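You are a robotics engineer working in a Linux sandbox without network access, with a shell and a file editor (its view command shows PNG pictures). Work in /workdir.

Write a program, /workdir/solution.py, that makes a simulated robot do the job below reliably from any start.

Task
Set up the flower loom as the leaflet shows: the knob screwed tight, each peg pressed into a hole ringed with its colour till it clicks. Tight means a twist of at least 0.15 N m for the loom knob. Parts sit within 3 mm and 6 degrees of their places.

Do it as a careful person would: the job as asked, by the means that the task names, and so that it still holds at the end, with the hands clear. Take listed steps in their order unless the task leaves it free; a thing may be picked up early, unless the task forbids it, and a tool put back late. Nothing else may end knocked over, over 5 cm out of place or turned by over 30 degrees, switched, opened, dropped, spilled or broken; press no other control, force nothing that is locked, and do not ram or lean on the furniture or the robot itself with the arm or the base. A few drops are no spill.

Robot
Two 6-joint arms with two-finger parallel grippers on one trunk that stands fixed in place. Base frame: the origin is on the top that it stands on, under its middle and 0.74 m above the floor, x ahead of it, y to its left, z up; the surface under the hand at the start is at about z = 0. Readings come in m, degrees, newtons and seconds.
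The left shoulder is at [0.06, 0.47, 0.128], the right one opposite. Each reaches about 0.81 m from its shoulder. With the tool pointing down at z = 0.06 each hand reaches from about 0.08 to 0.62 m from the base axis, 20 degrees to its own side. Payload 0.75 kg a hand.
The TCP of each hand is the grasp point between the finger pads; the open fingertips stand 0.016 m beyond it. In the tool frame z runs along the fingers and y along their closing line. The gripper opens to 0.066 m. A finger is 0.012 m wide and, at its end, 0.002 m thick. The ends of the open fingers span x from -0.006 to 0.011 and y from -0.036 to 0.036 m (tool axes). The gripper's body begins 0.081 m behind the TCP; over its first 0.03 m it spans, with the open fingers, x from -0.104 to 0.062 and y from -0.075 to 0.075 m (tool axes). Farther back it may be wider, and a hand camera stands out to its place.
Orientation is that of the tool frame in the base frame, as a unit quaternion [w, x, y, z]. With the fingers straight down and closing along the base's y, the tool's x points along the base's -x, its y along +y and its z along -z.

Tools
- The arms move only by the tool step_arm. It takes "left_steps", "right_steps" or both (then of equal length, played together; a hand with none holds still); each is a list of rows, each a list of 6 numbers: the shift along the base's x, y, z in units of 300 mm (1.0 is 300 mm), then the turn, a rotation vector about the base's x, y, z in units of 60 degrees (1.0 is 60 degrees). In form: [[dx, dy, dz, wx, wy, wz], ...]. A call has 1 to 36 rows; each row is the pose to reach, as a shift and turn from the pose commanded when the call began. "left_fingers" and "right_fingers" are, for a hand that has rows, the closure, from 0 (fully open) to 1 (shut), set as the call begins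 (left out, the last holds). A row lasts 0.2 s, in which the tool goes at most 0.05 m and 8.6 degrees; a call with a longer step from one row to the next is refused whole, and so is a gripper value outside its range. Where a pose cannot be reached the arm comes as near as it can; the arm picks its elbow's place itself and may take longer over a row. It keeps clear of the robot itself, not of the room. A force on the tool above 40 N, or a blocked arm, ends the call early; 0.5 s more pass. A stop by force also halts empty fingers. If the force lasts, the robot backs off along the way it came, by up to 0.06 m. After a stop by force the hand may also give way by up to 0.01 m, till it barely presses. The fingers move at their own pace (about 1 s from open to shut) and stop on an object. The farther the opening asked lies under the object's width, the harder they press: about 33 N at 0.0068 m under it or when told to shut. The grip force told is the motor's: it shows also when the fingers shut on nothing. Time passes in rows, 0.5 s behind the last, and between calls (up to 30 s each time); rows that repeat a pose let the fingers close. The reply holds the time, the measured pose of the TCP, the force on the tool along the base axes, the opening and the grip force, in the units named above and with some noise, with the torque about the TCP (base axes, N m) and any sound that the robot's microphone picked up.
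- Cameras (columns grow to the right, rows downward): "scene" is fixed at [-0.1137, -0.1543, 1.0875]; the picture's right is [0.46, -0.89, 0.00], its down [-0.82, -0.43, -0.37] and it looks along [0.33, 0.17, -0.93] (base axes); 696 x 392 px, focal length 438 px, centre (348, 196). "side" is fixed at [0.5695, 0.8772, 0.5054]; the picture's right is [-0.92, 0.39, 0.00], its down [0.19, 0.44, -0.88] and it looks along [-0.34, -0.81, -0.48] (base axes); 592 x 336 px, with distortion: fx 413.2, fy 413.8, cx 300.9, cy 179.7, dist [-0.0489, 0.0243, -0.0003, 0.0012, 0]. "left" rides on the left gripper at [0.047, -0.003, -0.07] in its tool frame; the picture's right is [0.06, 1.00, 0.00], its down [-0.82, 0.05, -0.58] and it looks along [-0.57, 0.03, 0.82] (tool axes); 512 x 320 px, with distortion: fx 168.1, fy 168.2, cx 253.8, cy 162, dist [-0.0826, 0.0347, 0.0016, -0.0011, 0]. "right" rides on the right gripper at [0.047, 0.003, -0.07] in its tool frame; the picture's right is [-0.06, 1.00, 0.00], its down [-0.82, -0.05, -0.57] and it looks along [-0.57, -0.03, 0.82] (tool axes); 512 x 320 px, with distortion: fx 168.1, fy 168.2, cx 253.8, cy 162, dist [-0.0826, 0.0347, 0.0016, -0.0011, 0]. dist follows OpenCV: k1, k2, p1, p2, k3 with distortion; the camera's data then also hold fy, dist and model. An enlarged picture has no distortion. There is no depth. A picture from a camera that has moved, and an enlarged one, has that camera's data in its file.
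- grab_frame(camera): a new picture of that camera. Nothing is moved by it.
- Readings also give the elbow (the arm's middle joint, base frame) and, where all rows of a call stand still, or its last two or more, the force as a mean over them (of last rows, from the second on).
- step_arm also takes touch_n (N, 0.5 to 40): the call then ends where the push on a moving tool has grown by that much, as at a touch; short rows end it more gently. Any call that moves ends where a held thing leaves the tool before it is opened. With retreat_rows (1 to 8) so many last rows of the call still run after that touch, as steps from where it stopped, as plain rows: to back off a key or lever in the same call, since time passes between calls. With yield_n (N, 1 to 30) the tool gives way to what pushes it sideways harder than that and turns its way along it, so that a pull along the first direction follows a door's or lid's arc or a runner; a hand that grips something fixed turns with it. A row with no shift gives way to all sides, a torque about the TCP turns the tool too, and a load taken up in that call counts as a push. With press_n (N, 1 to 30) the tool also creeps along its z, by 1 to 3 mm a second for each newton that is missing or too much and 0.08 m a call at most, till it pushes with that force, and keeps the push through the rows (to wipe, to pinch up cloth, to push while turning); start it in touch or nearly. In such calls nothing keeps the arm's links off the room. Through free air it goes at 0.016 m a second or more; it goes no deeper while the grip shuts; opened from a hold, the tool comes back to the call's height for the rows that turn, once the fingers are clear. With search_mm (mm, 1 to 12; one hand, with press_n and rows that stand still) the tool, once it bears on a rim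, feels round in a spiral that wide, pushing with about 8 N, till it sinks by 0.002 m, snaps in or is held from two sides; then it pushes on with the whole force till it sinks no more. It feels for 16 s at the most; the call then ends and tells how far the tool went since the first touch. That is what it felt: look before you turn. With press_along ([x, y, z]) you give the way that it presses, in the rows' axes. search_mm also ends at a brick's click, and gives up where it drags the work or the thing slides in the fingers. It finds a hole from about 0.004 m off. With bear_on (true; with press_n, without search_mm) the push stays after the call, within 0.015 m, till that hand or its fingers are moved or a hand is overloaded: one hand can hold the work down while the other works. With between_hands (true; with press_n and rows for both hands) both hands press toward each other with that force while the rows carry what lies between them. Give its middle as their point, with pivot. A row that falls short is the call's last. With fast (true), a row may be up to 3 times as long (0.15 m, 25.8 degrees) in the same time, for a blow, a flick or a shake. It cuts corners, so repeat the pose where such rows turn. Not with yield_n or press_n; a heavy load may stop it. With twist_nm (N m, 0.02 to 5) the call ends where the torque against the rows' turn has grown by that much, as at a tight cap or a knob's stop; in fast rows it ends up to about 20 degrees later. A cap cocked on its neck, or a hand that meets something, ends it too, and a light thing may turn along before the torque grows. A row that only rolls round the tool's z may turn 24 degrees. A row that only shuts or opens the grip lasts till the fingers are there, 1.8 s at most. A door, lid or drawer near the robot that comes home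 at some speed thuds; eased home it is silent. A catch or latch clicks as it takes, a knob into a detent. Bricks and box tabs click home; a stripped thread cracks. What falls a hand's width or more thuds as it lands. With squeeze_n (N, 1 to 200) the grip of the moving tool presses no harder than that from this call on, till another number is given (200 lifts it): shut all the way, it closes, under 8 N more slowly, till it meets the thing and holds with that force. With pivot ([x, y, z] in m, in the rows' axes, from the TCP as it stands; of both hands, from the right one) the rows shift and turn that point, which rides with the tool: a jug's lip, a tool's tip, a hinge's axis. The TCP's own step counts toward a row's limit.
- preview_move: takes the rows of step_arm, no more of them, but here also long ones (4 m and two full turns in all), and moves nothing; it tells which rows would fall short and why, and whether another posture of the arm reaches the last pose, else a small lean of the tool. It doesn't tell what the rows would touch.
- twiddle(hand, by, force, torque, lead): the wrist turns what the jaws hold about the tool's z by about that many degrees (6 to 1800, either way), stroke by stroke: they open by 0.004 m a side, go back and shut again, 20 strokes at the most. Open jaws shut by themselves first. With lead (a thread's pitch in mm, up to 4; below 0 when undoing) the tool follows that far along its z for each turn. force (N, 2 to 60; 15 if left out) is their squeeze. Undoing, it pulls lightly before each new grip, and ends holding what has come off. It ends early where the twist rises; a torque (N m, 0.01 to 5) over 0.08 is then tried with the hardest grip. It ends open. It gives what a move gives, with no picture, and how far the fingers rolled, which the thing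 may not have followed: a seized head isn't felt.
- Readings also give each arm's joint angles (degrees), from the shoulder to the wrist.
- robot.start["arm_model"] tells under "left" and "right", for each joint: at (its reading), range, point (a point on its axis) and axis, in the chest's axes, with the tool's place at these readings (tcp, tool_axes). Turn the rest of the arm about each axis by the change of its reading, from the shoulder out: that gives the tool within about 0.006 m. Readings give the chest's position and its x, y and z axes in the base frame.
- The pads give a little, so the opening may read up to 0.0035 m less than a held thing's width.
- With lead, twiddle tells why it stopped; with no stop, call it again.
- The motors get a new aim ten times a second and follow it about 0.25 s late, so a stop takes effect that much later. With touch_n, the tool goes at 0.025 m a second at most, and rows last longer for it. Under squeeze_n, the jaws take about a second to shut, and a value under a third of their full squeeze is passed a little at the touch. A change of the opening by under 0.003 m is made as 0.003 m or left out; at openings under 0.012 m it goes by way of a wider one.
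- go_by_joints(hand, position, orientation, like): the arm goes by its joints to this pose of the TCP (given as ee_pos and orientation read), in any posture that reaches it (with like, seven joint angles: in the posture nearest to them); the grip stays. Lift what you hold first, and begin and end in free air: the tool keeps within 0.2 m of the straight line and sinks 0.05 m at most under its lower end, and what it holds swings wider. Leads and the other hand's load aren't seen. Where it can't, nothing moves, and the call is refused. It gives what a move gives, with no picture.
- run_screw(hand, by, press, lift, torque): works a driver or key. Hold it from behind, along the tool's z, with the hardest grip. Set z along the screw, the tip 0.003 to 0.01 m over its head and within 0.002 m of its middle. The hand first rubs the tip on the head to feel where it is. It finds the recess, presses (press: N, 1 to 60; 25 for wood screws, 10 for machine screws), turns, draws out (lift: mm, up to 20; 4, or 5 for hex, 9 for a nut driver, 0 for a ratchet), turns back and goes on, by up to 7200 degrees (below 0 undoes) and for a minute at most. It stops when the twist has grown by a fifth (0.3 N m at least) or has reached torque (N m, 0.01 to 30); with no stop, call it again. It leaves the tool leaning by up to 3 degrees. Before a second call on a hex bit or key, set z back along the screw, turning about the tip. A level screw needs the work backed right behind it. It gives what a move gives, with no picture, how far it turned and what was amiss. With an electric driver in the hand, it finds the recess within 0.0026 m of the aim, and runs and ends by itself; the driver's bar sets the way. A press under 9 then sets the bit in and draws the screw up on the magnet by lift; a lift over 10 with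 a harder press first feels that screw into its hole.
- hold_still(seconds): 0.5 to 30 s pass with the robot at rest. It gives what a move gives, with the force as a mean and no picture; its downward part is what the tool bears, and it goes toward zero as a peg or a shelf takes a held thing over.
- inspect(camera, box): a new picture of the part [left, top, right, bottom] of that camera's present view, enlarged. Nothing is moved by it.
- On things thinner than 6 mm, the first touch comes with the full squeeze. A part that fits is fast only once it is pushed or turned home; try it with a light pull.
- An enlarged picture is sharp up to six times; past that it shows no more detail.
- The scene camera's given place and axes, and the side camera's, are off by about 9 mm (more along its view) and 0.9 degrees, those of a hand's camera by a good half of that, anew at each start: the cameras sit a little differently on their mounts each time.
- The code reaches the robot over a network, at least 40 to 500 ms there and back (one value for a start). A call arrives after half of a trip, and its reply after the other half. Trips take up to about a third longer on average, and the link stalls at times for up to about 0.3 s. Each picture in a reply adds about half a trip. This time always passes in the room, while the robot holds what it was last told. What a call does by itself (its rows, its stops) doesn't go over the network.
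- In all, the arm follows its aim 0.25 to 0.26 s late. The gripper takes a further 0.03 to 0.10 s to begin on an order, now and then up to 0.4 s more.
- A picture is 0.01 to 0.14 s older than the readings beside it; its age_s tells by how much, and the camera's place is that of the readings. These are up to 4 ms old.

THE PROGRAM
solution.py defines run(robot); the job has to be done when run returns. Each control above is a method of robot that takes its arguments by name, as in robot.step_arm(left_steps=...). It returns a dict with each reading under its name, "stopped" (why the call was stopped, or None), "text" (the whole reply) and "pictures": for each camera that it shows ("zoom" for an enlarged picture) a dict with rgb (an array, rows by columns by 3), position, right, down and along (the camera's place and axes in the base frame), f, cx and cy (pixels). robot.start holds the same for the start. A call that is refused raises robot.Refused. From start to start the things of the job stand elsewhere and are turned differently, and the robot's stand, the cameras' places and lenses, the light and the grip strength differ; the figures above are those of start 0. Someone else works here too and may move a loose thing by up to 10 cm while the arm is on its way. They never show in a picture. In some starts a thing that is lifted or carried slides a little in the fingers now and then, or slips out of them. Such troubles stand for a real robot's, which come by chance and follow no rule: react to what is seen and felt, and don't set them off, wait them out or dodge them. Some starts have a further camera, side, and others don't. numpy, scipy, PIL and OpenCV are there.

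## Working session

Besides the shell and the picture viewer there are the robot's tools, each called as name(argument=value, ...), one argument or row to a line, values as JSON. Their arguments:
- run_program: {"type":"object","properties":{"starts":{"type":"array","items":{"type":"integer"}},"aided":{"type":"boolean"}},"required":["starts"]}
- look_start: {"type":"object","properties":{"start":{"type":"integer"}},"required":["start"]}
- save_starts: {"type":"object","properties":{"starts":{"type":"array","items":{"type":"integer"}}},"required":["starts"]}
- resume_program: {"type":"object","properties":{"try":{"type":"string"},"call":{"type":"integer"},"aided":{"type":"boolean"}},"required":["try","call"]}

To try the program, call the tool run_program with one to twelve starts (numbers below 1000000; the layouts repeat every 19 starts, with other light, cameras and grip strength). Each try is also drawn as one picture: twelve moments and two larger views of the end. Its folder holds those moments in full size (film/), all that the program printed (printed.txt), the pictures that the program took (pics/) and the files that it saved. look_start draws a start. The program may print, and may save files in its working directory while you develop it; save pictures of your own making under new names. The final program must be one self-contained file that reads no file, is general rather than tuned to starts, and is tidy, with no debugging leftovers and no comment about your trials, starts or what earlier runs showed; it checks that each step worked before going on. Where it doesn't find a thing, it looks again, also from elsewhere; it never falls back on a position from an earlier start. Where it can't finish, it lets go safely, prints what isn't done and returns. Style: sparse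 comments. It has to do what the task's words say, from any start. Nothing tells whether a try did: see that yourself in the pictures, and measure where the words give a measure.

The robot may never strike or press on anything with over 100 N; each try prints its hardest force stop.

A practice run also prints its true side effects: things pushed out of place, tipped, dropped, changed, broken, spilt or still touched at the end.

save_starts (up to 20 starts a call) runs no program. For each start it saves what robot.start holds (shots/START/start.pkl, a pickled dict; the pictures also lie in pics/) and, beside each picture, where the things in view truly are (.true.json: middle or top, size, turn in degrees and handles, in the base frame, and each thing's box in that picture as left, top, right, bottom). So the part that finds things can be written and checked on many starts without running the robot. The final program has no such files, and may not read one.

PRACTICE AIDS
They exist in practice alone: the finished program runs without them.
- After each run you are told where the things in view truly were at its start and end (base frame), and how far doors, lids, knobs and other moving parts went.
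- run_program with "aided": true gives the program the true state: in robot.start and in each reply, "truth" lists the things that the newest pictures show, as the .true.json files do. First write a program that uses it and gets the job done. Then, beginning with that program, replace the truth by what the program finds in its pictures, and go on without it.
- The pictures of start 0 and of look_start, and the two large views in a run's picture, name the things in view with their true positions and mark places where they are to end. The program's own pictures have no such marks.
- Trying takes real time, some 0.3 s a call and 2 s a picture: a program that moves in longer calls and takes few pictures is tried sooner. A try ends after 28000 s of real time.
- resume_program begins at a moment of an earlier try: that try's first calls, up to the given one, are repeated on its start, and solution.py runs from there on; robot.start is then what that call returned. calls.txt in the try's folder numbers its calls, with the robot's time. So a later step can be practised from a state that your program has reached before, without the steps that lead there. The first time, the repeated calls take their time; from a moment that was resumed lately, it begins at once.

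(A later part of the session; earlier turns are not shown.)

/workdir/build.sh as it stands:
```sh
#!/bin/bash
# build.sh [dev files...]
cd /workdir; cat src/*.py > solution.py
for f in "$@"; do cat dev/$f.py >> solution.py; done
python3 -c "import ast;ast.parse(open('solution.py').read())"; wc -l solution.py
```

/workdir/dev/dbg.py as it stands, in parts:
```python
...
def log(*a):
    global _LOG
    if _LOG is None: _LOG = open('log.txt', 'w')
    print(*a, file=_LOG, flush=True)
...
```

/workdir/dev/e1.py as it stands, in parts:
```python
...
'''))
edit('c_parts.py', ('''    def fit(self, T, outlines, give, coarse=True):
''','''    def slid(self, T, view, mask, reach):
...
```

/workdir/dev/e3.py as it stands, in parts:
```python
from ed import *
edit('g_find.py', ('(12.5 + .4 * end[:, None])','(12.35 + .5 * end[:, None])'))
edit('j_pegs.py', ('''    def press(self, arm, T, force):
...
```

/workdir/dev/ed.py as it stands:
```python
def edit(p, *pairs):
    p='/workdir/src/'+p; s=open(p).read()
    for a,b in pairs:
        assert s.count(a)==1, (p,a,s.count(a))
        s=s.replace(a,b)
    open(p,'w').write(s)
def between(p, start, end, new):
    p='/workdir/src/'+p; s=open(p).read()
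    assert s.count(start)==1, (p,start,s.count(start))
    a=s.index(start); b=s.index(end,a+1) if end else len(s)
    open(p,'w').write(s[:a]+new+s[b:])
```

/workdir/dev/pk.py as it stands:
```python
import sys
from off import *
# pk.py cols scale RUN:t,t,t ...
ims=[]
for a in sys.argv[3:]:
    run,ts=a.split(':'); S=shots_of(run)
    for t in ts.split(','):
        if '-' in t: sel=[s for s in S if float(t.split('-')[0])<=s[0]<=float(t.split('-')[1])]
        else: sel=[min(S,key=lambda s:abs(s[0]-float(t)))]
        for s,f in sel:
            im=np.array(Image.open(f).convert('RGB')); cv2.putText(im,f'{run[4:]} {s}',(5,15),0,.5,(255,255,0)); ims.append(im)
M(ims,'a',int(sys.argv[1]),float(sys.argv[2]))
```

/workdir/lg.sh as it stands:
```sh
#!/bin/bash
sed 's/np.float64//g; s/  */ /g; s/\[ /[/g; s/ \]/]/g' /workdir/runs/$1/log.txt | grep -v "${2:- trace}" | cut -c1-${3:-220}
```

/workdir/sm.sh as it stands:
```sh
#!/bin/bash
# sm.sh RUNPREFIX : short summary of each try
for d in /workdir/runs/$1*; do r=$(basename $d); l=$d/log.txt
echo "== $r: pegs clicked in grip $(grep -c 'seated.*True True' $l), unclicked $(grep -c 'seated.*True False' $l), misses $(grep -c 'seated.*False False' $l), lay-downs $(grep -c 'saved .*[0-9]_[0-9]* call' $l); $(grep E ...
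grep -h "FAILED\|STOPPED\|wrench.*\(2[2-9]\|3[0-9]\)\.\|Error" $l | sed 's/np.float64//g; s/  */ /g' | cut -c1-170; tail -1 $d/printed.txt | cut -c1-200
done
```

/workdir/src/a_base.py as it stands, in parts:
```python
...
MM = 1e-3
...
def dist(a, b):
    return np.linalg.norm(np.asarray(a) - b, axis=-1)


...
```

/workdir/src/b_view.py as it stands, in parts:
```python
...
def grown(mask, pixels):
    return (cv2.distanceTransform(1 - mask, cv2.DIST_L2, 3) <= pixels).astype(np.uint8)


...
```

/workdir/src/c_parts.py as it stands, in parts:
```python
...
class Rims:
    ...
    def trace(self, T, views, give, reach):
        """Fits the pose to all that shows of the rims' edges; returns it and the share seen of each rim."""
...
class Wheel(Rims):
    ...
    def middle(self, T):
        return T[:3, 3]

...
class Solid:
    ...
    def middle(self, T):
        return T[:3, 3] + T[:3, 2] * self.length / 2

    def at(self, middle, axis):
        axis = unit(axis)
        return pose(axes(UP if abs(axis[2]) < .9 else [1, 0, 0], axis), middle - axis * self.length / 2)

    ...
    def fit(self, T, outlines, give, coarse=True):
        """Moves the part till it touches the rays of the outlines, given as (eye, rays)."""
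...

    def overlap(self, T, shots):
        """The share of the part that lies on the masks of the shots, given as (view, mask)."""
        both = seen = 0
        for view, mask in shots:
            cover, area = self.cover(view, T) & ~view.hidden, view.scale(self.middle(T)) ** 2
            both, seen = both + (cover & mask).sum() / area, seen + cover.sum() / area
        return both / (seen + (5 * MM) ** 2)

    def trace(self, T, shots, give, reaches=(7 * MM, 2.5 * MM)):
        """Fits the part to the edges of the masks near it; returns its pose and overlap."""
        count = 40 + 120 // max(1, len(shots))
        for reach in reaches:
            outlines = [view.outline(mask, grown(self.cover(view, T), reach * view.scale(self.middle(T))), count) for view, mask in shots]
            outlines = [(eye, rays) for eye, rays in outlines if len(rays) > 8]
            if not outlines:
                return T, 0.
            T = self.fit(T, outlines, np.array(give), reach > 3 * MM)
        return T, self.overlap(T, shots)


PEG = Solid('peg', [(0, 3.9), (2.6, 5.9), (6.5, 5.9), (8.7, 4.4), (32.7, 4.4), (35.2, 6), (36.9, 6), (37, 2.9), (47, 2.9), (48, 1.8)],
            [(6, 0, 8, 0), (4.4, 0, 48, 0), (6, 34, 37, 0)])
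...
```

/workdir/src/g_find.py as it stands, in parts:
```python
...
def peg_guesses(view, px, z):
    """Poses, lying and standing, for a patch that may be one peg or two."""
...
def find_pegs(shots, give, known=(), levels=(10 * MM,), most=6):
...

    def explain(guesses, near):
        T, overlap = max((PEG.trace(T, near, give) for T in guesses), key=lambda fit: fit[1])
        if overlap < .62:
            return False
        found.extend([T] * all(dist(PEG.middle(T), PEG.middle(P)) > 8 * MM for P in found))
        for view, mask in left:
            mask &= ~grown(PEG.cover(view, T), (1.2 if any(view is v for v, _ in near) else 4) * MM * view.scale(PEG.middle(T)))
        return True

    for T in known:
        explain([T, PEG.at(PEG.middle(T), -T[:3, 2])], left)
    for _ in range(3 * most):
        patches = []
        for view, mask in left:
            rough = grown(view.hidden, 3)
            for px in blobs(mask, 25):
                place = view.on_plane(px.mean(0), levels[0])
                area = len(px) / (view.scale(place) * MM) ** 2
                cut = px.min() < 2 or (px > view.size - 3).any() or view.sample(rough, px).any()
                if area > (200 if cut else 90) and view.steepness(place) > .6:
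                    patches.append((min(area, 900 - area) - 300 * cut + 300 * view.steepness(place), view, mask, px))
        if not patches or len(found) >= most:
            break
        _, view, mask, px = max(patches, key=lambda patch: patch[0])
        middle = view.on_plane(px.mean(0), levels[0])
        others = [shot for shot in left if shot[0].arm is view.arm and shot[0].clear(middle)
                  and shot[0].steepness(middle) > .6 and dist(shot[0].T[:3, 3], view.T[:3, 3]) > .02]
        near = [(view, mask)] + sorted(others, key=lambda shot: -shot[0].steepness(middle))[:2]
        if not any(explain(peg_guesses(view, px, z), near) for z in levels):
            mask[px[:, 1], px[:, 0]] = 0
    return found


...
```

```bash
cd /workdir/dev; cat > e51.py <<'E'
from ed import *
between('c_parts.py', "    def overlap(self, T, shots):", "    def trace(self, T, shots, give, reaches",
'''    def overlap(self, T, shots, margin=0.):
        """The share that the part and, up to a margin round it, the masks have in common; shots are (view, mask)."""
        both = either = 0
        for view, mask in shots:
            cover, scale = self.cover(view, T), view.scale(self.middle(T))
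            both += (cover & mask & ~view.hidden).sum() / scale ** 2
            either += ((cover | mask & grown(cover, margin * scale)) & ~view.hidden).sum() / scale ** 2
        return both / (either + (5 * MM) ** 2)

''')
edit('g_find.py',
("""    def explain(guesses, near):
        T, overlap = max((PEG.trace(T, near, give) for T in guesses), key=lambda fit: fit[1])
        if overlap < .62:
            return False
""", """    def explain(batches, near, least):
        fits = []
        for guesses in batches:
            fits += [(PEG.overlap(T, near, 4 * MM), overlap, T) for T, overlap in (PEG.trace(T, near, give) for T in guesses)]
            likeness, overlap, T = max(fits, key=lambda fit: fit[0])
            if likeness > .8:
                break
        if overlap < .62 or likeness < least:
            return False
"""),
("""    for T in known:
        explain([T, PEG.at(PEG.middle(T), -T[:3, 2])], left)
""", """    doubted = [T for T in known if not explain([[T, PEG.at(PEG.middle(T), -T[:3, 2])]], left, .8)]
"""),
("""        if not any(explain(peg_guesses(view, px, z), near) for z in levels):
""", """        batches = [[T for T in doubted if dist(PEG.middle(T), middle) < .03] + peg_guesses(view, px, levels[0])]
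        if not explain(batches + [peg_guesses(view, px, z) for z in levels[1:]], near, .4):
"""))
E
python3 e51.py;  time python3 t44.py > s_new.txt; wc -l s_new.txt; sort -k3,3n s_new.txt | head -20; awk '{print int($3*50)/50}' s_new.txt | sort -n | uniq -c | tr '\n' ';'
```

```text
184 s_new.txt
041_start12:490.6 none
041_start21:1815.6 none
041_start21:2725.8 none
041_start21:2747.5 none
041_start21:2769.6 none
041_start12:1833.9 yellow 0.16 0.26 [  70 -140   70] [-65  35 -67] 6.3s base 110
041_start28:769.8 red    0.69 0.88 [ 381 -321    9] [-62 -79   3] 0.9s base 110
041_start12:1833.9 teal   0.70 0.73 [ 100 -106   46] [-27  39 -88] 6.3s base 110
041_start12:1833.9 yellow 0.75 0.63 [124 -80  87] [ 37 -70  61] 6.3s base 110
038_start1:543.3 red    0.77 0.76 [261 315  13] [ 21 -98  -2] 1.7s base 109
038_start4:947.0 teal   0.82 0.79 [ 266 -419   15] [-62  79   3] 1.5s base 111
041_start11:1588.0 yellow 0.83 0.86 [ 316 -199   13] [-10  99  -1] 0.4s base 109
041_start12:1934.8 teal   0.83 0.92 [ 11 -90   7] [42 91 -1] 6.4s base 111
038_start1:1335.2 teal   0.84 0.81 [236 392  32] [   0   -1 -100] 0.3s base 111
041_start10:719.9 teal   0.84 0.82 [ 93 221   7] [81 59  2] 3.4s base 111
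041_start11:1250.5 teal   0.84 0.84 [ 146 -306    6] [ 24 -97   2] 0.3s base 110
038_start1:543.3 teal   0.85 0.82 [236 392  32] [   0   -1 -100] 1.7s base 109
038_start5:1248.1 teal   0.85 0.83 [ 267 -220   12] [-19 -98   2] 0.5s base 111
041_start12:504.1 yellow 0.85 0.89 [207 237  12] [-19 -98  -3] 0.8s base 111
041_start21:1519.4 yellow 0.85 0.87 [265 253  13] [ 17 -99  -2] 1.1s base 109
      5 0;      1 0.16;      1 0.68;      1 0.7;      1 0.74;      1 0.76;      3 0.82;      7 0.84;     13 0.86;     16 0.88;     41 0.9;     46 0.92;     47 0.94;      1 0.96;
real	1m45.987s
user	1m46.513s
sys	0m1.056s
```

```bash
cd /workdir/dev; grep -h "start11:1653.5\|start28:1481.3\|start28:1742.7\|start19:1325.7" s_new.txt; python3 pk.py 4 0.7 041_start12:484-491 041_start28:764-770 038_start1:537-544 041_start21:1808-1816
```

```text
041_start11:1653.5 yellow 0.90 0.96 [320 265  13] [-93  36   0] 1.7s base 110
041_start19:1325.7 teal   0.91 0.88 [378 431   9] [ 23  95 -21] 2.4s base 110
041_start19:1325.7 yellow 0.90 0.90 [428 428  11] [-65 -74  19] 2.4s base 110
041_start28:1481.3 yellow 0.93 0.93 [ 502 -403   11] [-38  89  25] 1.0s base 110
041_start28:1742.7 yellow 0.92 0.92 [ 502 -403   11] [-38  89  25] 1.0s base 110
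```

View /workdir/v/a.png

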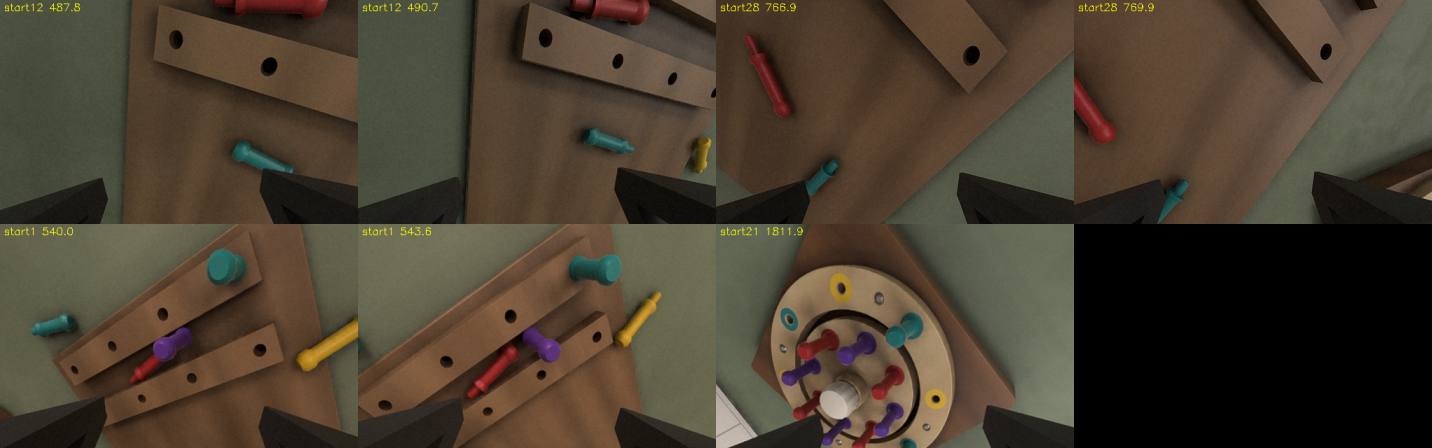

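```bash
cd /workdir; ./build.sh dbg
```

```text
2313 solution.py
```

run_program(
  starts=[13,14,15,16,17,18],
)

```text
start 13: the program ran to its end; ended at 1706 s after 895 calls; force stops 0; side effects: none; picture: runs/042_start13/film.png
truly, at the start (base frame, m): loom base middle [0.337, 0.032, 0.035], turned -73.0 degrees; loom ring middle [0.418, 0.324, 0.013], turned -90.0 degrees; loom disc middle [0.404, -0.179, 0.021], turned 108.0 degrees; loom knob middle [0.437, -0.294, 0.016], turned -18.0 degrees; loom peg middle [0.06, -0.185, 0.006], turned 37.0 degrees; loom peg middle [0.429, 0.44, 0.008], turned 23.0 degrees; loom peg middle [0.184, 0.308, 0.006], turned 25.0 degrees; loom peg middle [0.321, -0.382, 0.011], turned -136.0 degrees; loom peg middle [0.299, 0.206, 0.008], turned -138.0 degrees; loom peg middle [0.33, -0.339, 0.012], turned -72.0 degrees; loom peg middle [0.352, -0.387, 0.01], turned -13.0 degrees; loom peg middle [0.311, 0.373, 0.012], turned -7.0 degrees; loom peg middle [0.117, 0.24, 0.006], turned 174.0 degrees; loom peg middle [0.323, -0.288, 0.012], turned 145.0 degrees; loom peg middle [0.202, 0.365, 0.006], turned 99.0 degrees; loom peg middle [0.123, -0.181, 0.006], turned 49.0 degrees
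truly, at the end (base frame, m): loom base middle [0.338, 0.032, 0.035], turned -74.0 degrees; loom ring middle [0.338, 0.032, 0.035], turned -163.0 degrees; loom disc middle [0.338, 0.032, 0.043], turned 106.0 degrees; loom knob middle [0.338, 0.032, 0.068], turned 8.0 degrees; loom peg middle [0.317, 0.104, 0.055], turned -60.0 degrees; loom peg middle [0.404, -0.004, 0.055], turned 42.0 degrees; loom peg middle [0.359, -0.04, 0.055], turned 55.0 degrees; loom peg middle [0.374, 0.098, 0.055], turned -41.0 degrees; loom peg middle [0.266, 0.011, 0.055], turned 56.0 degrees; loom peg middle [0.272, 0.068, 0.056], turned -72.0 degrees; loom peg middle [0.41, 0.054, 0.055], turned -83.0 degrees; loom peg middle [0.302, -0.034, 0.055], turned 52.0 degrees; loom peg middle [0.365, -0.001, 0.055], turned 65.0 degrees; loom peg middle [0.343, 0.075, 0.055], turned -39.0 degrees; loom peg middle [0.304, 0.006, 0.056], turned -150.0 degrees; loom peg middle [0.381, 0.028, 0.055], turned -55.0 degrees
The loom is set up.

start 14: the program ran to its end; ended at 1766 s after 955 calls; force stops 0; side effects: none; picture: runs/042_start14/film.png
truly, at the start (base frame, m): loom base middle [0.293, -0.04, 0.035], turned -23.0 degrees; loom ring middle [0.361, 0.265, 0.013], turned -88.0 degrees; loom disc middle [0.403, -0.292, 0.021], turned 179.0 degrees; loom knob middle [0.323, -0.426, 0.016], turned 0.0 degrees; loom peg middle [0.124, -0.268, 0.006], turned -169.0 degrees; loom peg middle [0.253, 0.31, 0.012], turned -172.0 degrees; loom peg middle [0.15, 0.154, 0.006], turned 33.0 degrees; loom peg middle [0.283, -0.326, 0.012], turned -17.0 degrees; loom peg middle [0.271, 0.372, 0.01], turned 156.0 degrees; loom peg middle [0.32, -0.281, 0.012],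 turned -46.0 degrees; loom peg middle [0.276, -0.441, 0.012], turned -137.0 degrees; loom peg middle [0.236, 0.165, 0.012], turned 73.0 degrees; loom peg middle [0.141, 0.242, 0.006], turned 44.0 degrees; loom peg middle [0.269, -0.275, 0.012], turned -115.0 degrees; loom peg middle [0.35, 0.384, 0.006], turned -18.0 degrees; loom peg middle [0.088, -0.214, 0.006], turned -138.0 degrees
truly, at the end (base frame, m): loom base middle [0.293, -0.037, 0.035], turned -24.0 degrees; loom ring middle [0.293, -0.038, 0.035], turned -114.0 degrees; loom disc middle [0.293, -0.037, 0.043], turned -114.0 degrees; loom knob middle [0.293, -0.037, 0.068], turned 25.0 degrees; loom peg middle [0.323, 0.031, 0.055], turned -61.0 degrees; loom peg middle [0.363, -0.011, 0.055], turned 55.0 degrees; loom peg middle [0.361, -0.068, 0.055], turned -69.0 degrees; loom peg middle [0.223, -0.065, 0.055], turned -63.0 degrees; loom peg middle [0.262, -0.106, 0.055], turned 28.0 degrees; loom peg middle [0.266, 0.032, 0.055], turned -68.0 degrees; loom peg middle [0.224, -0.007, 0.055], turned -62.0 degrees; loom peg middle [0.32, -0.108, 0.055], turned 29.0 degrees; loom peg middle [0.336, -0.039, 0.055], turned -156.0 degrees; loom peg middle [0.263, -0.006, 0.055], turned -80.0 degrees; loom peg middle [0.291, -0.08, 0.056], turned 59.0 degrees; loom peg middle [0.324, -0.008, 0.055], turned -85.0 degrees
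Could not press in red peg 2 this time: the fingers missed the peg.
The loom is set up.

start 15: the program ran to its end; ended at 1948 s after 1049 calls; force stops 0; side effects: none; picture: runs/042_start15/film.png
truly, at the start (base frame, m): loom base middle [0.396, 0.019, 0.035], turned 111.0 degrees; loom ring middle [0.465, 0.356, 0.013], turned 17.0 degrees; loom disc middle [0.384, -0.256, 0.021], turned -54.0 degrees; loom knob middle [0.322, -0.377, 0.016], turned -77.0 degrees; loom peg middle [0.058, -0.178, 0.006], turned -146.0 degrees; loom peg middle [0.24, 0.434, 0.009], turned 114.0 degrees; loom peg middle [0.23, 0.203, 0.006], turned -87.0 degrees; loom peg middle [0.216, -0.396, 0.01], turned -121.0 degrees; loom peg middle [0.352, 0.209, 0.01], turned -118.0 degrees; loom peg middle [0.464, -0.365, 0.012], turned -167.0 degrees; loom peg middle [0.286, -0.173, 0.008], turned 17.0 degrees; loom peg middle [0.262, 0.281, 0.012], turned 0.0 degrees; loom peg middle [0.133, 0.199, 0.006], turned -49.0 degrees; loom peg middle [0.524, -0.197, 0.006], turned 4.0 degrees; loom peg middle [0.284, 0.248, 0.032], turned -90.0 degrees; loom peg middle [0.1, -0.227, 0.006], turned 165.0 degrees
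truly, at the end (base frame, m): loom base middle [0.399, 0.013, 0.035], turned 99.0 degrees; loom ring middle [0.399, 0.013, 0.035], turned 9.0 degrees; loom disc middle [0.399, 0.014, 0.043], turned -81.0 degrees; loom knob middle [0.399, 0.013, 0.068], turned -122.0 degrees; loom peg middle [0.325, 0.001, 0.055], turned -71.0 degrees; loom peg middle [0.355, -0.048, 0.056], turned 45.0 degrees; loom peg middle [0.473, 0.025, 0.055], turned 169.0 degrees; loom peg middle [0.443, 0.074, 0.055], turned -57.0 degrees; loom peg middle [0.411, -0.061, 0.055], turned 42.0 degrees; loom peg middle [0.339, 0.057, 0.055], turned -44.0 degrees; loom peg middle [0.387, 0.087, 0.055], turned -175.0 degrees; loom peg middle [0.46, -0.031, 0.055], turned -39.0 degrees; loom peg middle [0.422, -0.023, 0.055], turned 85.0 degrees; loom peg middle [0.357, 0.024, 0.055], turned 45.0 degrees; loom peg middle [0.377, 0.05, 0.055], turned 38.0 degrees; loom peg middle [0.409, 0.055, 0.055], turned -51.0 degrees
Could not press in teal peg 4 this time: the right hand cannot reach the hole.
Could not make yellow peg 4 click this time: a yellow peg is not in its hole.
The loom is set up.

start 16: the program ran to its end; ended at 2301 s after 1062 calls; force stops 0; side effects: none; picture: runs/042_start16/film.png
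truly, at the start (base frame, m): loom base middle [0.219, -0.01, 0.035], turned -115.0 degrees; loom ring middle [0.376, 0.256, 0.013], turned -87.0 degrees; loom disc middle [0.381, -0.302, 0.021], turned -90.0 degrees; loom knob middle [0.258, -0.25, 0.016], turned 31.0 degrees; loom peg middle [0.054, -0.28, 0.006], turned -110.0 degrees; loom peg middle [0.221, 0.167, 0.011], turned -50.0 degrees; loom peg middle [0.164, 0.19, 0.006], turned 88.0 degrees; loom peg middle [0.336, -0.448, 0.01], turned -25.0 degrees; loom peg middle [0.158, 0.352, 0.008], turned 166.0 degrees; loom peg middle [0.268, -0.295, 0.012], turned 7.0 degrees; loom peg middle [0.294, -0.306, 0.012], turned -130.0 degrees; loom peg middle [0.287, 0.383, 0.008], turned 106.0 degrees; loom peg middle [0.043, 0.207, 0.006], turned -100.0 degrees; loom peg middle [0.193, -0.456, 0.008], turned -169.0 degrees; loom peg middle [0.212, 0.296, 0.012], turned -11.0 degrees; loom peg middle [0.158, -0.372, 0.007], turned -157.0 degrees
truly, at the end (base frame, m): loom base middle [0.218, -0.006, 0.035], turned -116.0 degrees; loom ring middle [0.218, -0.006, 0.035], turned -116.0 degrees; loom disc middle [0.218, -0.006, 0.043], turned -26.0 degrees; loom knob middle [0.218, -0.006, 0.068], turned 18.0 degrees; loom peg middle [0.15, 0.027, 0.055], turned -70.0 degrees; loom peg middle [0.242, -0.077, 0.055], turned 76.0 degrees; loom peg middle [0.285, -0.04, 0.055], turned 97.0 degrees; loom peg middle [0.288, 0.018, 0.055], turned -49.0 degrees; loom peg middle [0.19, -0.054, 0.048], turned -23.0 degrees; loom peg middle [0.194, 0.065, 0.055], turned -61.0 degrees; loom peg middle [0.251, 0.061, 0.055], turned -75.0 degrees; loom peg middle [0.146, -0.03, 0.055], turned -113.0 degrees; loom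 peg middle [0.175, -0.003, 0.055], turned 62.0 degrees; loom peg middle [0.19, 0.026, 0.055], turned -109.0 degrees; loom peg middle [0.215, -0.049, 0.056], turned 112.0 degrees; loom peg middle [0.25, 0.022, 0.055], turned -99.0 degrees
Could not press in red peg 4 this time: the right arm was stopped: out of reach.
Could not press in red peg 4 this time: the right arm was stopped: out of reach.
Could not press in red peg 4 this time: the right arm was stopped: out of reach.
Could not press in red peg 4 this time: the fingers missed the peg.
Not done: make teal peg 2 click.

start 17: the program ran to its end; ended at 1878 s after 979 calls; force stops 0; side effects: none; picture: runs/042_start17/film.png
truly, at the start (base frame, m): loom base middle [0.269, 0.017, 0.035], turned 54.0 degrees; loom ring middle [0.43, 0.318, 0.013], turned -92.0 degrees; loom disc middle [0.438, -0.226, 0.021], turned -179.0 degrees; loom knob middle [0.31, -0.258, 0.016], turned 86.0 degrees; loom peg middle [0.204, -0.25, 0.006], turned -1.0 degrees; loom peg middle [0.282, 0.212, 0.01], turned -62.0 degrees; loom peg middle [0.204, 0.344, 0.006], turned -179.0 degrees; loom peg middle [0.371, -0.335, 0.012], turned 67.0 degrees; loom peg middle [0.218, 0.432, 0.006], turned 119.0 degrees; loom peg middle [0.311, -0.388, 0.012], turned 83.0 degrees; loom peg middle [0.341, -0.199, 0.012], turned 111.0 degrees; loom peg middle [0.266, 0.278, 0.012], turned 2.0 degrees; loom peg middle [0.209, 0.238, 0.006], turned 164.0 degrees; loom peg middle [0.203, -0.347, 0.006], turned -164.0 degrees; loom peg middle [0.25, 0.425, 0.012], turned 77.0 degrees; loom peg middle [0.175, -0.191, 0.006], turned -168.0 degrees
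truly, at the end (base frame, m): loom base middle [0.269, 0.018, 0.035], turned 54.0 degrees; loom ring middle [0.269, 0.018, 0.035], turned -126.0 degrees; loom disc middle [0.269, 0.018, 0.043], turned -127.0 degrees; loom knob middle [0.269, 0.018, 0.068], turned 138.0 degrees; loom peg middle [0.314, 0.078, 0.055], turned 111.0 degrees; loom peg middle [0.28, -0.056, 0.055], turned 26.0 degrees; loom peg middle [0.225, -0.043, 0.055], turned 169.0 degrees; loom peg middle [0.195, 0.007, 0.055], turned -84.0 degrees; loom peg middle [0.33, -0.027, 0.055], turned 112.0 degrees; loom peg middle [0.258, 0.092, 0.055], turned -70.0 degrees; loom peg middle [0.209, 0.062, 0.055], turned -81.0 degrees; loom peg middle [0.343, 0.029, 0.055], turned -20.0 degrees; loom peg middle [0.311, 0.007, 0.055], turned 91.0 degrees; loom peg middle [0.306, 0.04, 0.056], turned -98.0 degrees; loom peg middle [0.259, -0.024, 0.055], turned 31.0 degrees; loom peg middle [0.247, 0.055, 0.055], turned -77.0 degrees
Could not press in purple peg 4 this time: a purple peg is not where it should be.
Could not press in red peg 4 this time: the fingers missed the peg.
The loom is set up.

start 18: the program ran to its end; ended at 1701 s after 910 calls; force stops 0; side effects: none; picture: runs/042_start18/film.png
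truly, at the start (base frame, m): loom base middle [0.344, -0.053, 0.035], turned 12.0 degrees; loom ring middle [0.493, 0.26, 0.013], turned 12.0 degrees; loom disc middle [0.436, -0.315, 0.021], turned -116.0 degrees; loom knob middle [0.44, -0.44, 0.016], turned -88.0 degrees; loom peg middle [0.092, -0.262, 0.006], turned -145.0 degrees; loom peg middle [0.317, 0.274, 0.012], turned -7.0 degrees; loom peg middle [0.124, 0.272, 0.006], turned 105.0 degrees; loom peg middle [0.326, -0.343, 0.012], turned 50.0 degrees; loom peg middle [0.342, 0.215, 0.012], turned 56.0 degrees; loom peg middle [0.305, -0.27, 0.011], turned 168.0 degrees; loom peg middle [0.525, -0.426, 0.01], turned -132.0 degrees; loom peg middle [0.357, 0.125, 0.012], turned 90.0 degrees; loom peg middle [0.124, 0.11, 0.006], turned -167.0 degrees; loom peg middle [0.338, -0.287, 0.012], turned -10.0 degrees; loom peg middle [0.296, 0.151, 0.032], turned -89.0 degrees; loom peg middle [0.177, -0.342, 0.006], turned -109.0 degrees
truly, at the end (base frame, m): loom base middle [0.341, -0.048, 0.035], turned 12.0 degrees; loom ring middle [0.341, -0.048, 0.035], turned 12.0 degrees; loom disc middle [0.341, -0.048, 0.043], turned -78.0 degrees; loom knob middle [0.341, -0.048, 0.068], turned -36.0 degrees; loom peg middle [0.414, -0.032, 0.055], turned -55.0 degrees; loom peg middle [0.3, -0.111, 0.055], turned 82.0 degrees; loom peg middle [0.356, -0.121, 0.055], turned 61.0 degrees; loom peg middle [0.278, -0.007, 0.055], turned -96.0 degrees; loom peg middle [0.267, -0.063, 0.056], turned 50.0 degrees; loom peg middle [0.381, 0.015, 0.056], turned -17.0 degrees; loom peg middle [0.325, 0.026, 0.055], turned 89.0 degrees; loom peg middle [0.404, -0.089, 0.055], turned 11.0 degrees; loom peg middle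 [0.305, -0.073, 0.055], turned 55.0 degrees; loom peg middle [0.349, -0.006, 0.055], turned -49.0 degrees; loom peg middle [0.316, -0.013, 0.055], turned 31.0 degrees; loom peg middle [0.383, -0.056, 0.056], turned -59.0 degrees
Could not press in purple peg 4 this time: row 1 steps farther than a row can; nothing moved.
The loom is set up.
```

```bash
cd /workdir; ./sm.sh 042; ./lg.sh 042_start16 | grep -A70 "STEP press in teal peg 2" | grep -v "follow\|STEP press in teal peg 3" | head -75
```

```text
== 042_start13: pegs clicked in grip 15, unclicked 1, misses 0, lay-downs 1; 1706.2 END cpu 87.23 MB 388
 495.7 wrench [23.1 26.4 36.2 29.9] 
The loom is set up.
== 042_start14: pegs clicked in grip 14, unclicked 2, misses 0, lay-downs 2; 1765.9 END cpu 97.54 MB 388
 372.4 STOPPED step_arm stopped in row 17 (right hand): the held thing left the tool; the commanded pose is now the measured one
 468.9 wrench [32.7 36.5 36.5] 
 925.2 FAILED Failed('the fingers missed the peg')
The loom is set up.
== 042_start15: pegs clicked in grip 13, unclicked 4, misses 2, lay-downs 1; 1948.1 END cpu 100.03 MB 389
 381.4 STOPPED step_arm stopped in row 8 (left hand): the held thing left the tool; the commanded pose is now the measured one
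 492.2 STOPPED step_arm stopped in row 12 (left hand): the held thing left the tool; the commanded pose is now the measured one
 524.3 wrench [28.1 10.8 32.5 28.9 32.2] 
1394.1 FAILED Failed('the right hand cannot reach the hole')
1838.4 FAILED Failed('a yellow peg is not in its hole')
The loom is set up.
== 042_start16: pegs clicked in grip 12, unclicked 4, misses 1, lay-downs 2; 2300.9 END cpu 123.89 MB 388
 551.0 wrench [25.2 36.7 46.8] 
1239.3 FAILED Stopped('the right arm was stopped: out of reach')
1266.3 FAILED Stopped('the right arm was stopped: out of reach')
1289.6 FAILED Stopped('the right arm was stopped: out of reach')
1351.6 FAILED Failed('the fingers missed the peg')
Not done: make teal peg 2 click.
== 042_start17: pegs clicked in grip 14, unclicked 2, misses 0, lay-downs 2; 1877.9 END cpu 99.77 MB 388
 506.8 wrench [32. 34.9 36.7] 
 741.5 FAILED Failed('a purple peg is not where it should be')
1106.5 FAILED Failed('the fingers missed the peg')
The loom is set up.
== 042_start18: pegs clicked in grip 15, unclicked 1, misses 0, lay-downs 1; 1700.7 END cpu 90.0 MB 388
 452.9 STOPPED step_arm stopped in row 11 (right hand): the held thing left the tool; the commanded pose is now the measured one
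 472.9 STOPPED step_arm stopped in row 7 (right hand): the held thing left the tool; the commanded pose is now the measured one
 499.4 wrench [35.6 30.2 35.3] 
 778.0 FAILED Refused('row 1 steps farther than a row can; nothing moved')
The loom is set up.
1558.3 STEP press in teal peg 2
1564.8 pegs teal [162.3 188.9 6.5] [1.8 100. 0.6] before 1
1564.8 plan teal ends 60.0 1.0 [6. 5.9 40. 0.5 40.] tool z [0. 0.6 -100.]
1570.5 hover [0.2 0.7 -0.1] [1.5 100. -0.2]
1581.9 take peg [0.2 0.6 0.6] width 46.9 [0.2 2.3 0.7]
1598.1 saved teal2_1598 call 728
1598.1 STEP press in teal peg 2
1605.4 pegs teal [158.6 351.3 7.7] [-85.2 -48.2 -20.7] before 1
1605.4 plan teal shaft 14.0 1.13 [2.6 3.4 40. -0.3 15.4] tool z [-4.5 46. -88.7]
1611.9 hover [-1. -0.2 -0.1] [-85.6 -47.4 -20.5]
1624.9 take peg [0.8 1.1 -3.6] width 7.7 [0.7 1.6 -4.]
1635.1 peg in hand left [22.8 0.1 14.5] [-100. -0.6 -0.1] -> [23. 0. 13.1] [-100. 0.1 0.2] across 0.55
1642.0 taker sees [-3.4 -3.3 1.7] [0.5 -1.8 100.]
1645.1 taker sees [0.1 -0.5 -0.5] [0.3 0.4 100.]
1654.8 take peg [0.8 0.5 0.] width 9.0 [0.2 -1.2 1.]
1658.7 peg in hand right [2.8 -0. 6.5] [25.5 0.1 96.7] -> [0.9 0.7 8.4] [28.9 -0.1 95.7] across 1.08
1665.8 peg in hand right [1.6 0.7 6.7] [28.9 -0.1 95.7] -> [5.8 0.5 9.4] [15.3 0.1 98.8] across 4.91
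1670.5 feel [-0.1 0.4 7.3] [1. 1.3 3.7] 
1673.2 press 2 [-1.4 -0. -0.7] [-1.1 -2.6 3.9] 8.8 
1673.2 at 3.62
1675.9 press 4 [-0.8 1.5 2.1] [0.4 2.2 8.7] 8.7 
1675.9 at 2.69
1678.6 press 7 [-1. 1.5 2.3] [0.8 3.8 12.2] 8.5 
1678.6 at 2.26
1681.2 press 10 [-1.1 -0.1 1.4] [0.9 3.7 16.6] 8.3 
1681.2 at 1.43
1683.9 press 13 [-1.1 -0.6 0.9] [1.9 7.4 19.5] 8.2 
1683.9 at 0.95
1683.9 seated ring 6 True False
1683.9 stands [-2.3 1.3 3.] [5.6 -3.4 -99.8]
1690.1 saved teal2 call 771
1690.1 STEP make teal peg 2 click
1691.8 check ring 6 [75.]
1710.9 press 5 [-1.4 -3.9 -7.5] [0.3 -0.9 1.] 0.0 
1713.8 press 10 [-3.7 -8.9 -12.8] [-0.9 -2.5 1.2] 0.0 
1716.6 press 15 [-4.8 -11.3 -18.3] [-0.2 2. 2.2] 0.0 
1720.4 saved make_teal2_click_1720 call 787
1720.4 STEP make teal peg 2 click
1722.2 check ring 6 [75.]
1741.3 press 5 [-2.2 -4.5 -8.3] [-0.2 -0.5 2.3] 0.0 
1744.2 press 10 [-3.4 -9.8 -14.2] [-0.1 -3. 1.4] 0.0 
1747.1 press 15 [-4.3 -13.9 -20.] [-0.7 -2.2 0.9] 0.0 
1749.8 press 19 [-4.4 -15.9 -23.8] [0.8 0.7 2.3] 0.0 
1753.5 saved make_teal2_click_1753 call 804
1753.5 STEP make teal peg 2 click
1755.6 check ring 6 [75.]
1765.2 press 5 [-1.3 -4.9 -9.3] [1.2 4.5 4.] 0.0 
1768.1 press 10 [-2.9 -8.1 -14.3] [0.4 -2. 1.7] 0.0 
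1771.0 press 15 [-4.5 -10.6 -19.4] [-0.5 1. 2.8] 0.0 
1773.7 press 19 [-5.9 -15.8 -26.7] [1.5 4.8 2.3] 0.0 
1776.4 press 23 [-6.9 -18.8 -28.6] [0.3 -1. 0.9] 0.0 
1780.2 saved make_teal2_click call 816
1789.0 pegs teal [119.6 201.6 5.4] [97.7 21.2 -2.] before 1
1789.0 plan teal shaft 24.0 4.0 [7.6 40. 40. 1.6 40.] tool z [-2. -0.4 -100.]
1794.9 hover [0.3 0.6 0.] [97.6 21.7 -1.3]
1804.6 take peg [0.9 -0.2 -1.2] width 7.7 [0.8 0.6 -1.3]
1811.3 peg in hand left [22.7 -0. 11.9] [-100. 0.2 -0.4] -> [23.1 0. 10.9] [-100. -0.2 -0.2] across 0.26
1815.0 taker sees [-2. -2.8 0.6] [-0.6 -1.6 100.]
1818.2 taker sees [0. -0.1 -0.3] [0.1 -0.1 100.]
1824.7 take peg [-2. 0.1 -1.1] width 10.5 [-2.3 -1.1 -0.9]
1828.3 peg in hand right [5.3 -0. 8.4] [26.2 0. 96.5] -> [2.9 0.7 11.9] [31.1 0.1 95.] across 0.87
1834.6 peg in hand right [4. 0.7 9.1] [31.1 0.1 95.] -> [4.7 0.3 9.3] [27.8 0.9 96.1] across 0.88
1842.5 feel [0.9 0.8 8.1] [0.5 0.7 3.9] 
1845.2 press 2 [0.1 -0.9 -1.5] [0. -0.9 3.7] 10.5 
1845.2 at 3.64
1848.1 press 4 [-0.1 -0.5 0.2] [2.7 6.7 12.2] 10.5 
1848.1 at 0.79
1850.8 press 7 [-0.5 -0.9 -0.1] [2.5 4. 12.] 10.5 
1850.8 at -0.14
```

```bash
cd /workdir/dev; python3 pk.py 3 0.9 042_start16:1658.9,1662,1666,1684,1692,1722.4; ../lg.sh 042_start16 | grep "follow" | awk '$1>1655 && $1<1760'
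```

```text
1662.9 follow [0.5 1.5 -0.9 0.1 -0.1 -1.5]
1665.8 follow [-0.2 -0.1 0.1 -0. 0. -0.]
1691.8 follow [-0.2 -0.1 -0.1 0.1 -0. 0.]
1722.2 follow [0.2 -0. 0.1 0. -0. -0.]
1755.6 follow [0.1 -0. -0. -0. 0. -0.]
```

View /workdir/v/a.png

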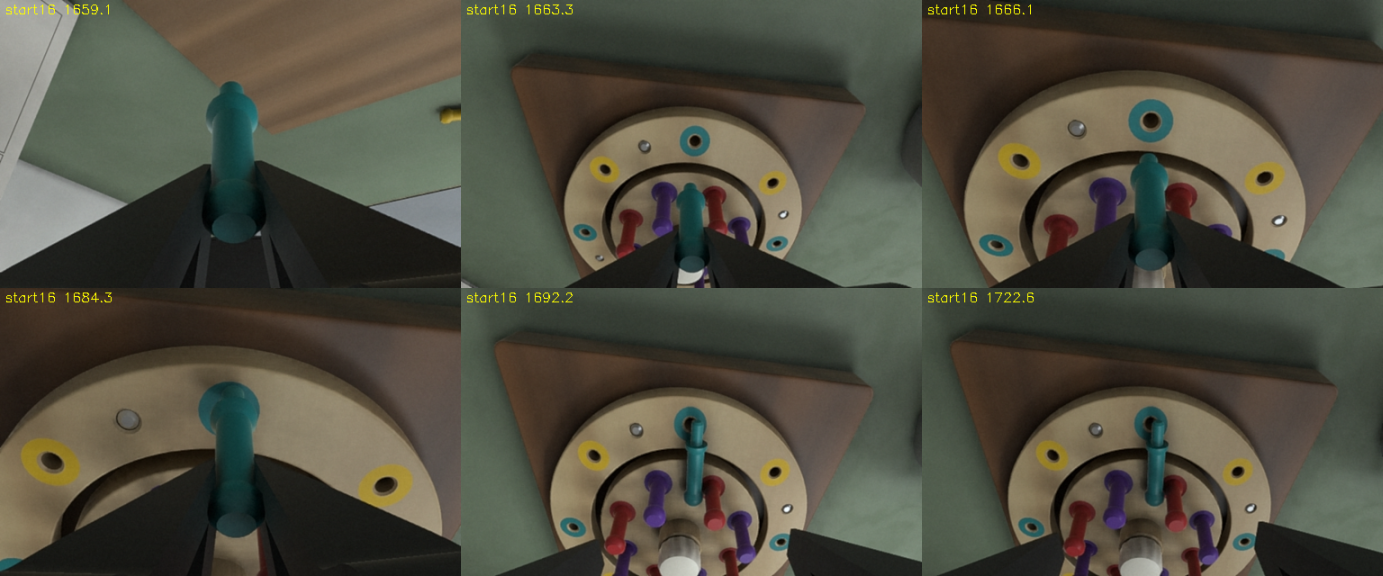

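```bash
cd /workdir/dev; cat > t45.py <<'E'
import sys,re,glob,numpy as np
np.set_printoptions(suppress=True,precision=1,linewidth=200)
V=lambda l:[np.array(m.split(),float) for m in re.findall(r'\[([^\]]*)\]',l)]
rows=[]
for r in sorted(sum([glob.glob(f'/workdir/runs/{p}*') for p in sys.argv[1:]],[])):
    c=None
    for l in open(r+'/log.txt'):
        w=l.split()
        if 'STEP' in l: c=dict(colour=w[4] if len(w)>4 else '',sees=[],hand=[],feel=[],press=[])
        if c is None: continue
        if 'taker sees' in l: c['sees'].append(V(l)[0])
        if 'take peg' in l and c['sees']: c['w']=float(w[w.index('width')+1]); c['miss']=V(l)[0]
        if 'peg in hand' in l and 'w' in c: c['hand'].append(V(l))
        if ' feel' in l: c['feel'].append(V(l)[0]); c['press']=[]
        if ' press ' in l and 'STEP' not in l and c['feel']: c['press'].append((float(w[2]),V(l)[0][2]))
        if ' at ' in l and 'knob' not in l and c['feel']: c['at']=float(w[-1])
        if ' seated ' in l and w[-2]=='True' and 'w' in c:
            h=c['hand']
            print(r[-10:],w[0],f"{c['colour']:6} w {c['w']:4.1f} sees {c['sees'][0]} {c['sees'][1]} miss {c['miss']} prior {h[0][0]} fit {h[0][2]} {h[-1][2]} misses {len(c['feel'])-1} at {c.get('at')} {w[-1]}")
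E
python3 t45.py 041 042 > h.txt; awk '{print $5}' h.txt | sort -n | awk '{print int($1*2)/2}' | uniq -c | tr '\n' ';'; echo; awk '$5<10.2' h.txt | cut -c1-200
```

```text
      1 8.5;     15 10;     25 10.5;
41_start12 1058.9 red    w  8.8 sees [-2.1 -3.1 -4.9] [-1.5 -0.3  1.8] miss [-1.3  0.5 -0.6] prior [3.7 0.1 5.9] fit [4.2 0.  3.7] [3.8 0.2 4.2] misses 0 at -0.32 FalseTraceback (most recent call last):
  File "/workdir/dev/t45.py", line 16, in <module>
    if ' at ' in l and 'knob' not in l and c['feel']: c['at']=float(w[-1])
                                                              ~~~~~^^^^^^^
ValueError: could not convert string to float: 'one'
```

```bash
cd /workdir/dev; sed -i "s/if ' at ' in l and 'knob' not in l and c\['feel'\]/if len(w)==3 and w[1]=='at' and c['feel']/" t45.py; python3 t45.py 041 042 > h.txt; awk '{print $5}' h.txt | sort -n | awk '{print int($1*2)/2}' | uniq -c | tr '\n' ';'; echo; awk '$5<10.2' h.txt | cut -c1-200; echo; awk '$5>=10.2' h.txt | shuf -n 16 --random-source=t45.py| cut -c1-200
```

```text
      1 8;      3 8.5;      1 9;      3 9.5;     41 10;    126 10.5;
41_start12 1058.9 red    w  8.8 sees [-2.1 -3.1 -4.9] [-1.5 -0.3  1.8] miss [-1.3  0.5 -0.6] prior [3.7 0.1 5.9] fit [4.2 0.  3.7] [3.8 0.2 4.2] misses 0 at -0.32 False
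41_start12 1647.0 teal   w  8.3 sees [-1.9  0.4  1.8] [-0.4  0.8 -0. ] miss [0.1 0.3 1.1] prior [ 2.4 -0.   4.9] fit [0.3 0.4 5.8] [2.9 0.4 2.2] misses 0 at -0.89 False
41_start19 1167.6 red    w  8.8 sees [-1.6  1.2 -2.7] [-3.5  0.2  4.3] miss [ 0.6  0.5 -0.2] prior [ 4.  -0.   6.9] fit [ 4.2 -0.5  4.7] [ 6.1 -0.7  2. ] misses 0 at 2.54 True
41_start28 1100.9 red    w 10.1 sees [-4.6 -1.6 -2.6] [ 0.  -0.1 -0.3] miss [1.1 0.4 0.4] prior [3.5 0.1 6.8] fit [ 2.5 -0.6  7.1] [ 2.2 -0.6  7.5] misses 0 at 1.91 True
42_start15 1212.9 teal   w  9.8 sees [ 1.5 -0.2  4.7] [-1.5  0.1  1.3] miss [-1.1  0.1 -0.5] prior [4.7 0.1 7.7] fit [ 4.6 -0.1  6.9] [7.1 0.1 5. ] misses 0 at -0.9 False
42_start15 1741.1 yellow w  9.8 sees [-1.1 -1.9  6.1] [-2.  -1.2  0.7] miss [-1.7 -0.9 -0.8] prior [ 5.7 -0.1  7.6] fit [ 5.8 -0.6  7.3] [8.1 0.1 3.4] misses 0 at -1.37 False
42_start15 1832.0 yellow w  9.5 sees [-3.  -2.6 12.7] [-0.2 -0.7 -2.2] miss [-1.5 -1.6 -3. ] prior [ 4.1 -0.1 11.9] fit [ 2.1 -1.2 12.3] [ 2.  -1.3 11.9] misses 0 at 2.69 False
42_start16 1683.9 teal   w  9.0 sees [-3.4 -3.3  1.7] [ 0.1 -0.5 -0.5] miss [0.8 0.5 0. ] prior [ 2.8 -0.   6.5] fit [0.9 0.7 8.4] [5.8 0.5 9.4] misses 0 at 0.95 False
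42_start18 1449.5 yellow w 10.1 sees [-0.9 -0.4  0.3] [-2.1 -0.1  2.7] miss [-0.9 -1.6  0. ] prior [ 3.7 -0.1  6.8] fit [5.2 0.1 5.9] [4.8 0.  6.5] misses 0 at 0.02 True
42_start18 1515.2 yellow w  8.8 sees [-1.6 -0.4 -0.8] [-3.9 -0.2  4.9] miss [-0.1 -0.9  0.8] prior [3.5 0.1 5.4] fit [ 6.4 -0.   2. ] [ 6.2 -0.1  2.3] misses 0 at 0.95 True

41_start10 1198.2 red    w 10.6 sees [-5.1  2.1 -3.4] [-2.4  0.4  2.4] miss [0.3 0.7 0.4] prior [ 3.1 -0.   7. ] fit [2.1 0.2 7.5] [2.8 0.1 6.6] misses 0 at 1.3 True
41_start28 1470.5 teal   w 10.6 sees [-3.1 -1.1 -4.1] [-0.2  0.  -0. ] miss [-0.7 -1.9  0.4] prior [3.5 0.  6.7] fit [ 1.7 -0.5  8.2] [ 1.2 -0.7  9.2] misses 0 at 4.26 True
41_start21 666.7 purple w 10.7 sees [ 0.6  2.  -1.5] [-1.9  0.1  2.3] miss [-0.7 -0.2  0.5] prior [ 4.7 -0.1  7.1] fit [ 5.5 -0.1  6.2] [ 4.4 -0.1  8.2] misses 0 at 3.75 True
42_start16 2198.1 yellow w 10.5 sees [-1.2 -2.9  0.6] [ 1.1 -0.5 -1.9] miss [-0.8 -0.1 -0.7] prior [3.8 0.  7.9] fit [3.3 0.5 9.9] [5.4 0.2 8.3] misses 0 at 0.08 True
41_start10 788.8 purple w 10.4 sees [ 0.9  2.2 -0.5] [ 0.6 -0.1 -0.9] miss [ 1.8 -0.   0.2] prior [ 1.7 -0.   7.1] fit [0.5 0.1 8.2] [1.  0.2 7.5] misses 0 at 2.65 True
42_start14 1525.8 yellow w 10.3 sees [ 6.2  1.7 -1. ] [-2.6 -0.2  3.1] miss [ 0.2 -1.1  0.6] prior [ 4.1 -0.1  6.8] fit [5.4 0.1 5.4] [ 5.1 -0.1  5.8] misses 0 at 2.99 True
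41_start12 599.1 purple w 10.7 sees [-4.6 -2.2 -5.9] [ 0.5 -0.1 -0.7] miss [-1.  -0.1 -0.2] prior [ 4.6 -0.   7. ] fit [ 3.7 -0.   9.1] [ 3.2 -0.1  9.7] misses 0 at 4.65 True
42_start15 785.4 purple w 10.4 sees [ 1.7  2.7 -5.2] [ 0.5  0.1 -0.7] miss [ 1.2 -1.1  1. ] prior [2.7 0.  6.7] fit [ 1.1 -0.3  8.3] [ 1.1 -0.3  8.2] misses 1 at 4.24 True
41_start21 1226.3 red    w 10.5 sees [-0.   1.4  1.7] [ 0.7  0.1 -1.2] miss [ 1.2  1.  -0.7] prior [2.6 0.  7.3] fit [ 0.7 -0.1  9.5] [0.8 0.  9.3] misses 0 at 4.24 True
42_start16 2033.5 yellow w 10.5 sees [ 1.   2.9 -2.3] [-0.8  0.3  0.9] miss [-0.6 -1.6 -0. ] prior [ 3.9 -0.1  7.6] fit [ 2.  -0.5  9.9] [ 3.2 -0.1  8.2] misses 0 at 2.92 True
41_start11 1236.9 teal   w 10.4 sees [-1.  -1.7 -7.6] [-1.9  0.   1.7] miss [0.6 0.5 0.1] prior [ 4.5 -0.   7.2] fit [3.9 0.4 7.7] [3.5 0.3 8.6] misses 0 at 0.26 True
41_start28 1402.1 teal   w 10.6 sees [-0.1  1.9  2. ] [-1.2  0.2  1.4] miss [ 0.1 -0.6 -0.5] prior [3.3 0.1 7.4] fit [1.1 0.3 9.8] [ 0.6  0.3 10.6] misses 0 at 5.84 True
41_start19 1471.3 teal   w 10.4 sees [-3.  -0.7 -0.4] [ 1.3 -0.2 -1.9] miss [ 1.5 -0.3  1.1] prior [2.2 0.  6.3] fit [0.7 0.4 7.8] [-0.2  0.1 11.5] misses 1 at -1.12 False
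41_start11 1574.2 yellow w 10.6 sees [ 0.1 -1.4 -7.2] [-1.5  0.2  1.7] miss [ 0.8 -0.6  0.4] prior [3.6 0.  6.8] fit [3.8 0.3 5.7] [3.4 0.3 6.3] misses 0 at 3.81 True
41_start12 1742.1 teal   w 10.7 sees [-4.9 -2.2 -5.9] [-1.2 -0.2  1.3] miss [-0.2  0.  -0.5] prior [3.7 0.  7.7] fit [2.9 0.  8.3] [ 3.9  0.3 13.2] misses 0 at 1.32 False
42_start14 1225.7 teal   w 10.6 sees [ 5.7  2.5 -1. ] [-1.2  0.2  1.6] miss [-0.7 -0.6 -0.4] prior [ 4.9 -0.   7.7] fit [ 4.9 -0.1  7.3] [4.7 0.  7.5] misses 0 at 3.24 True
```

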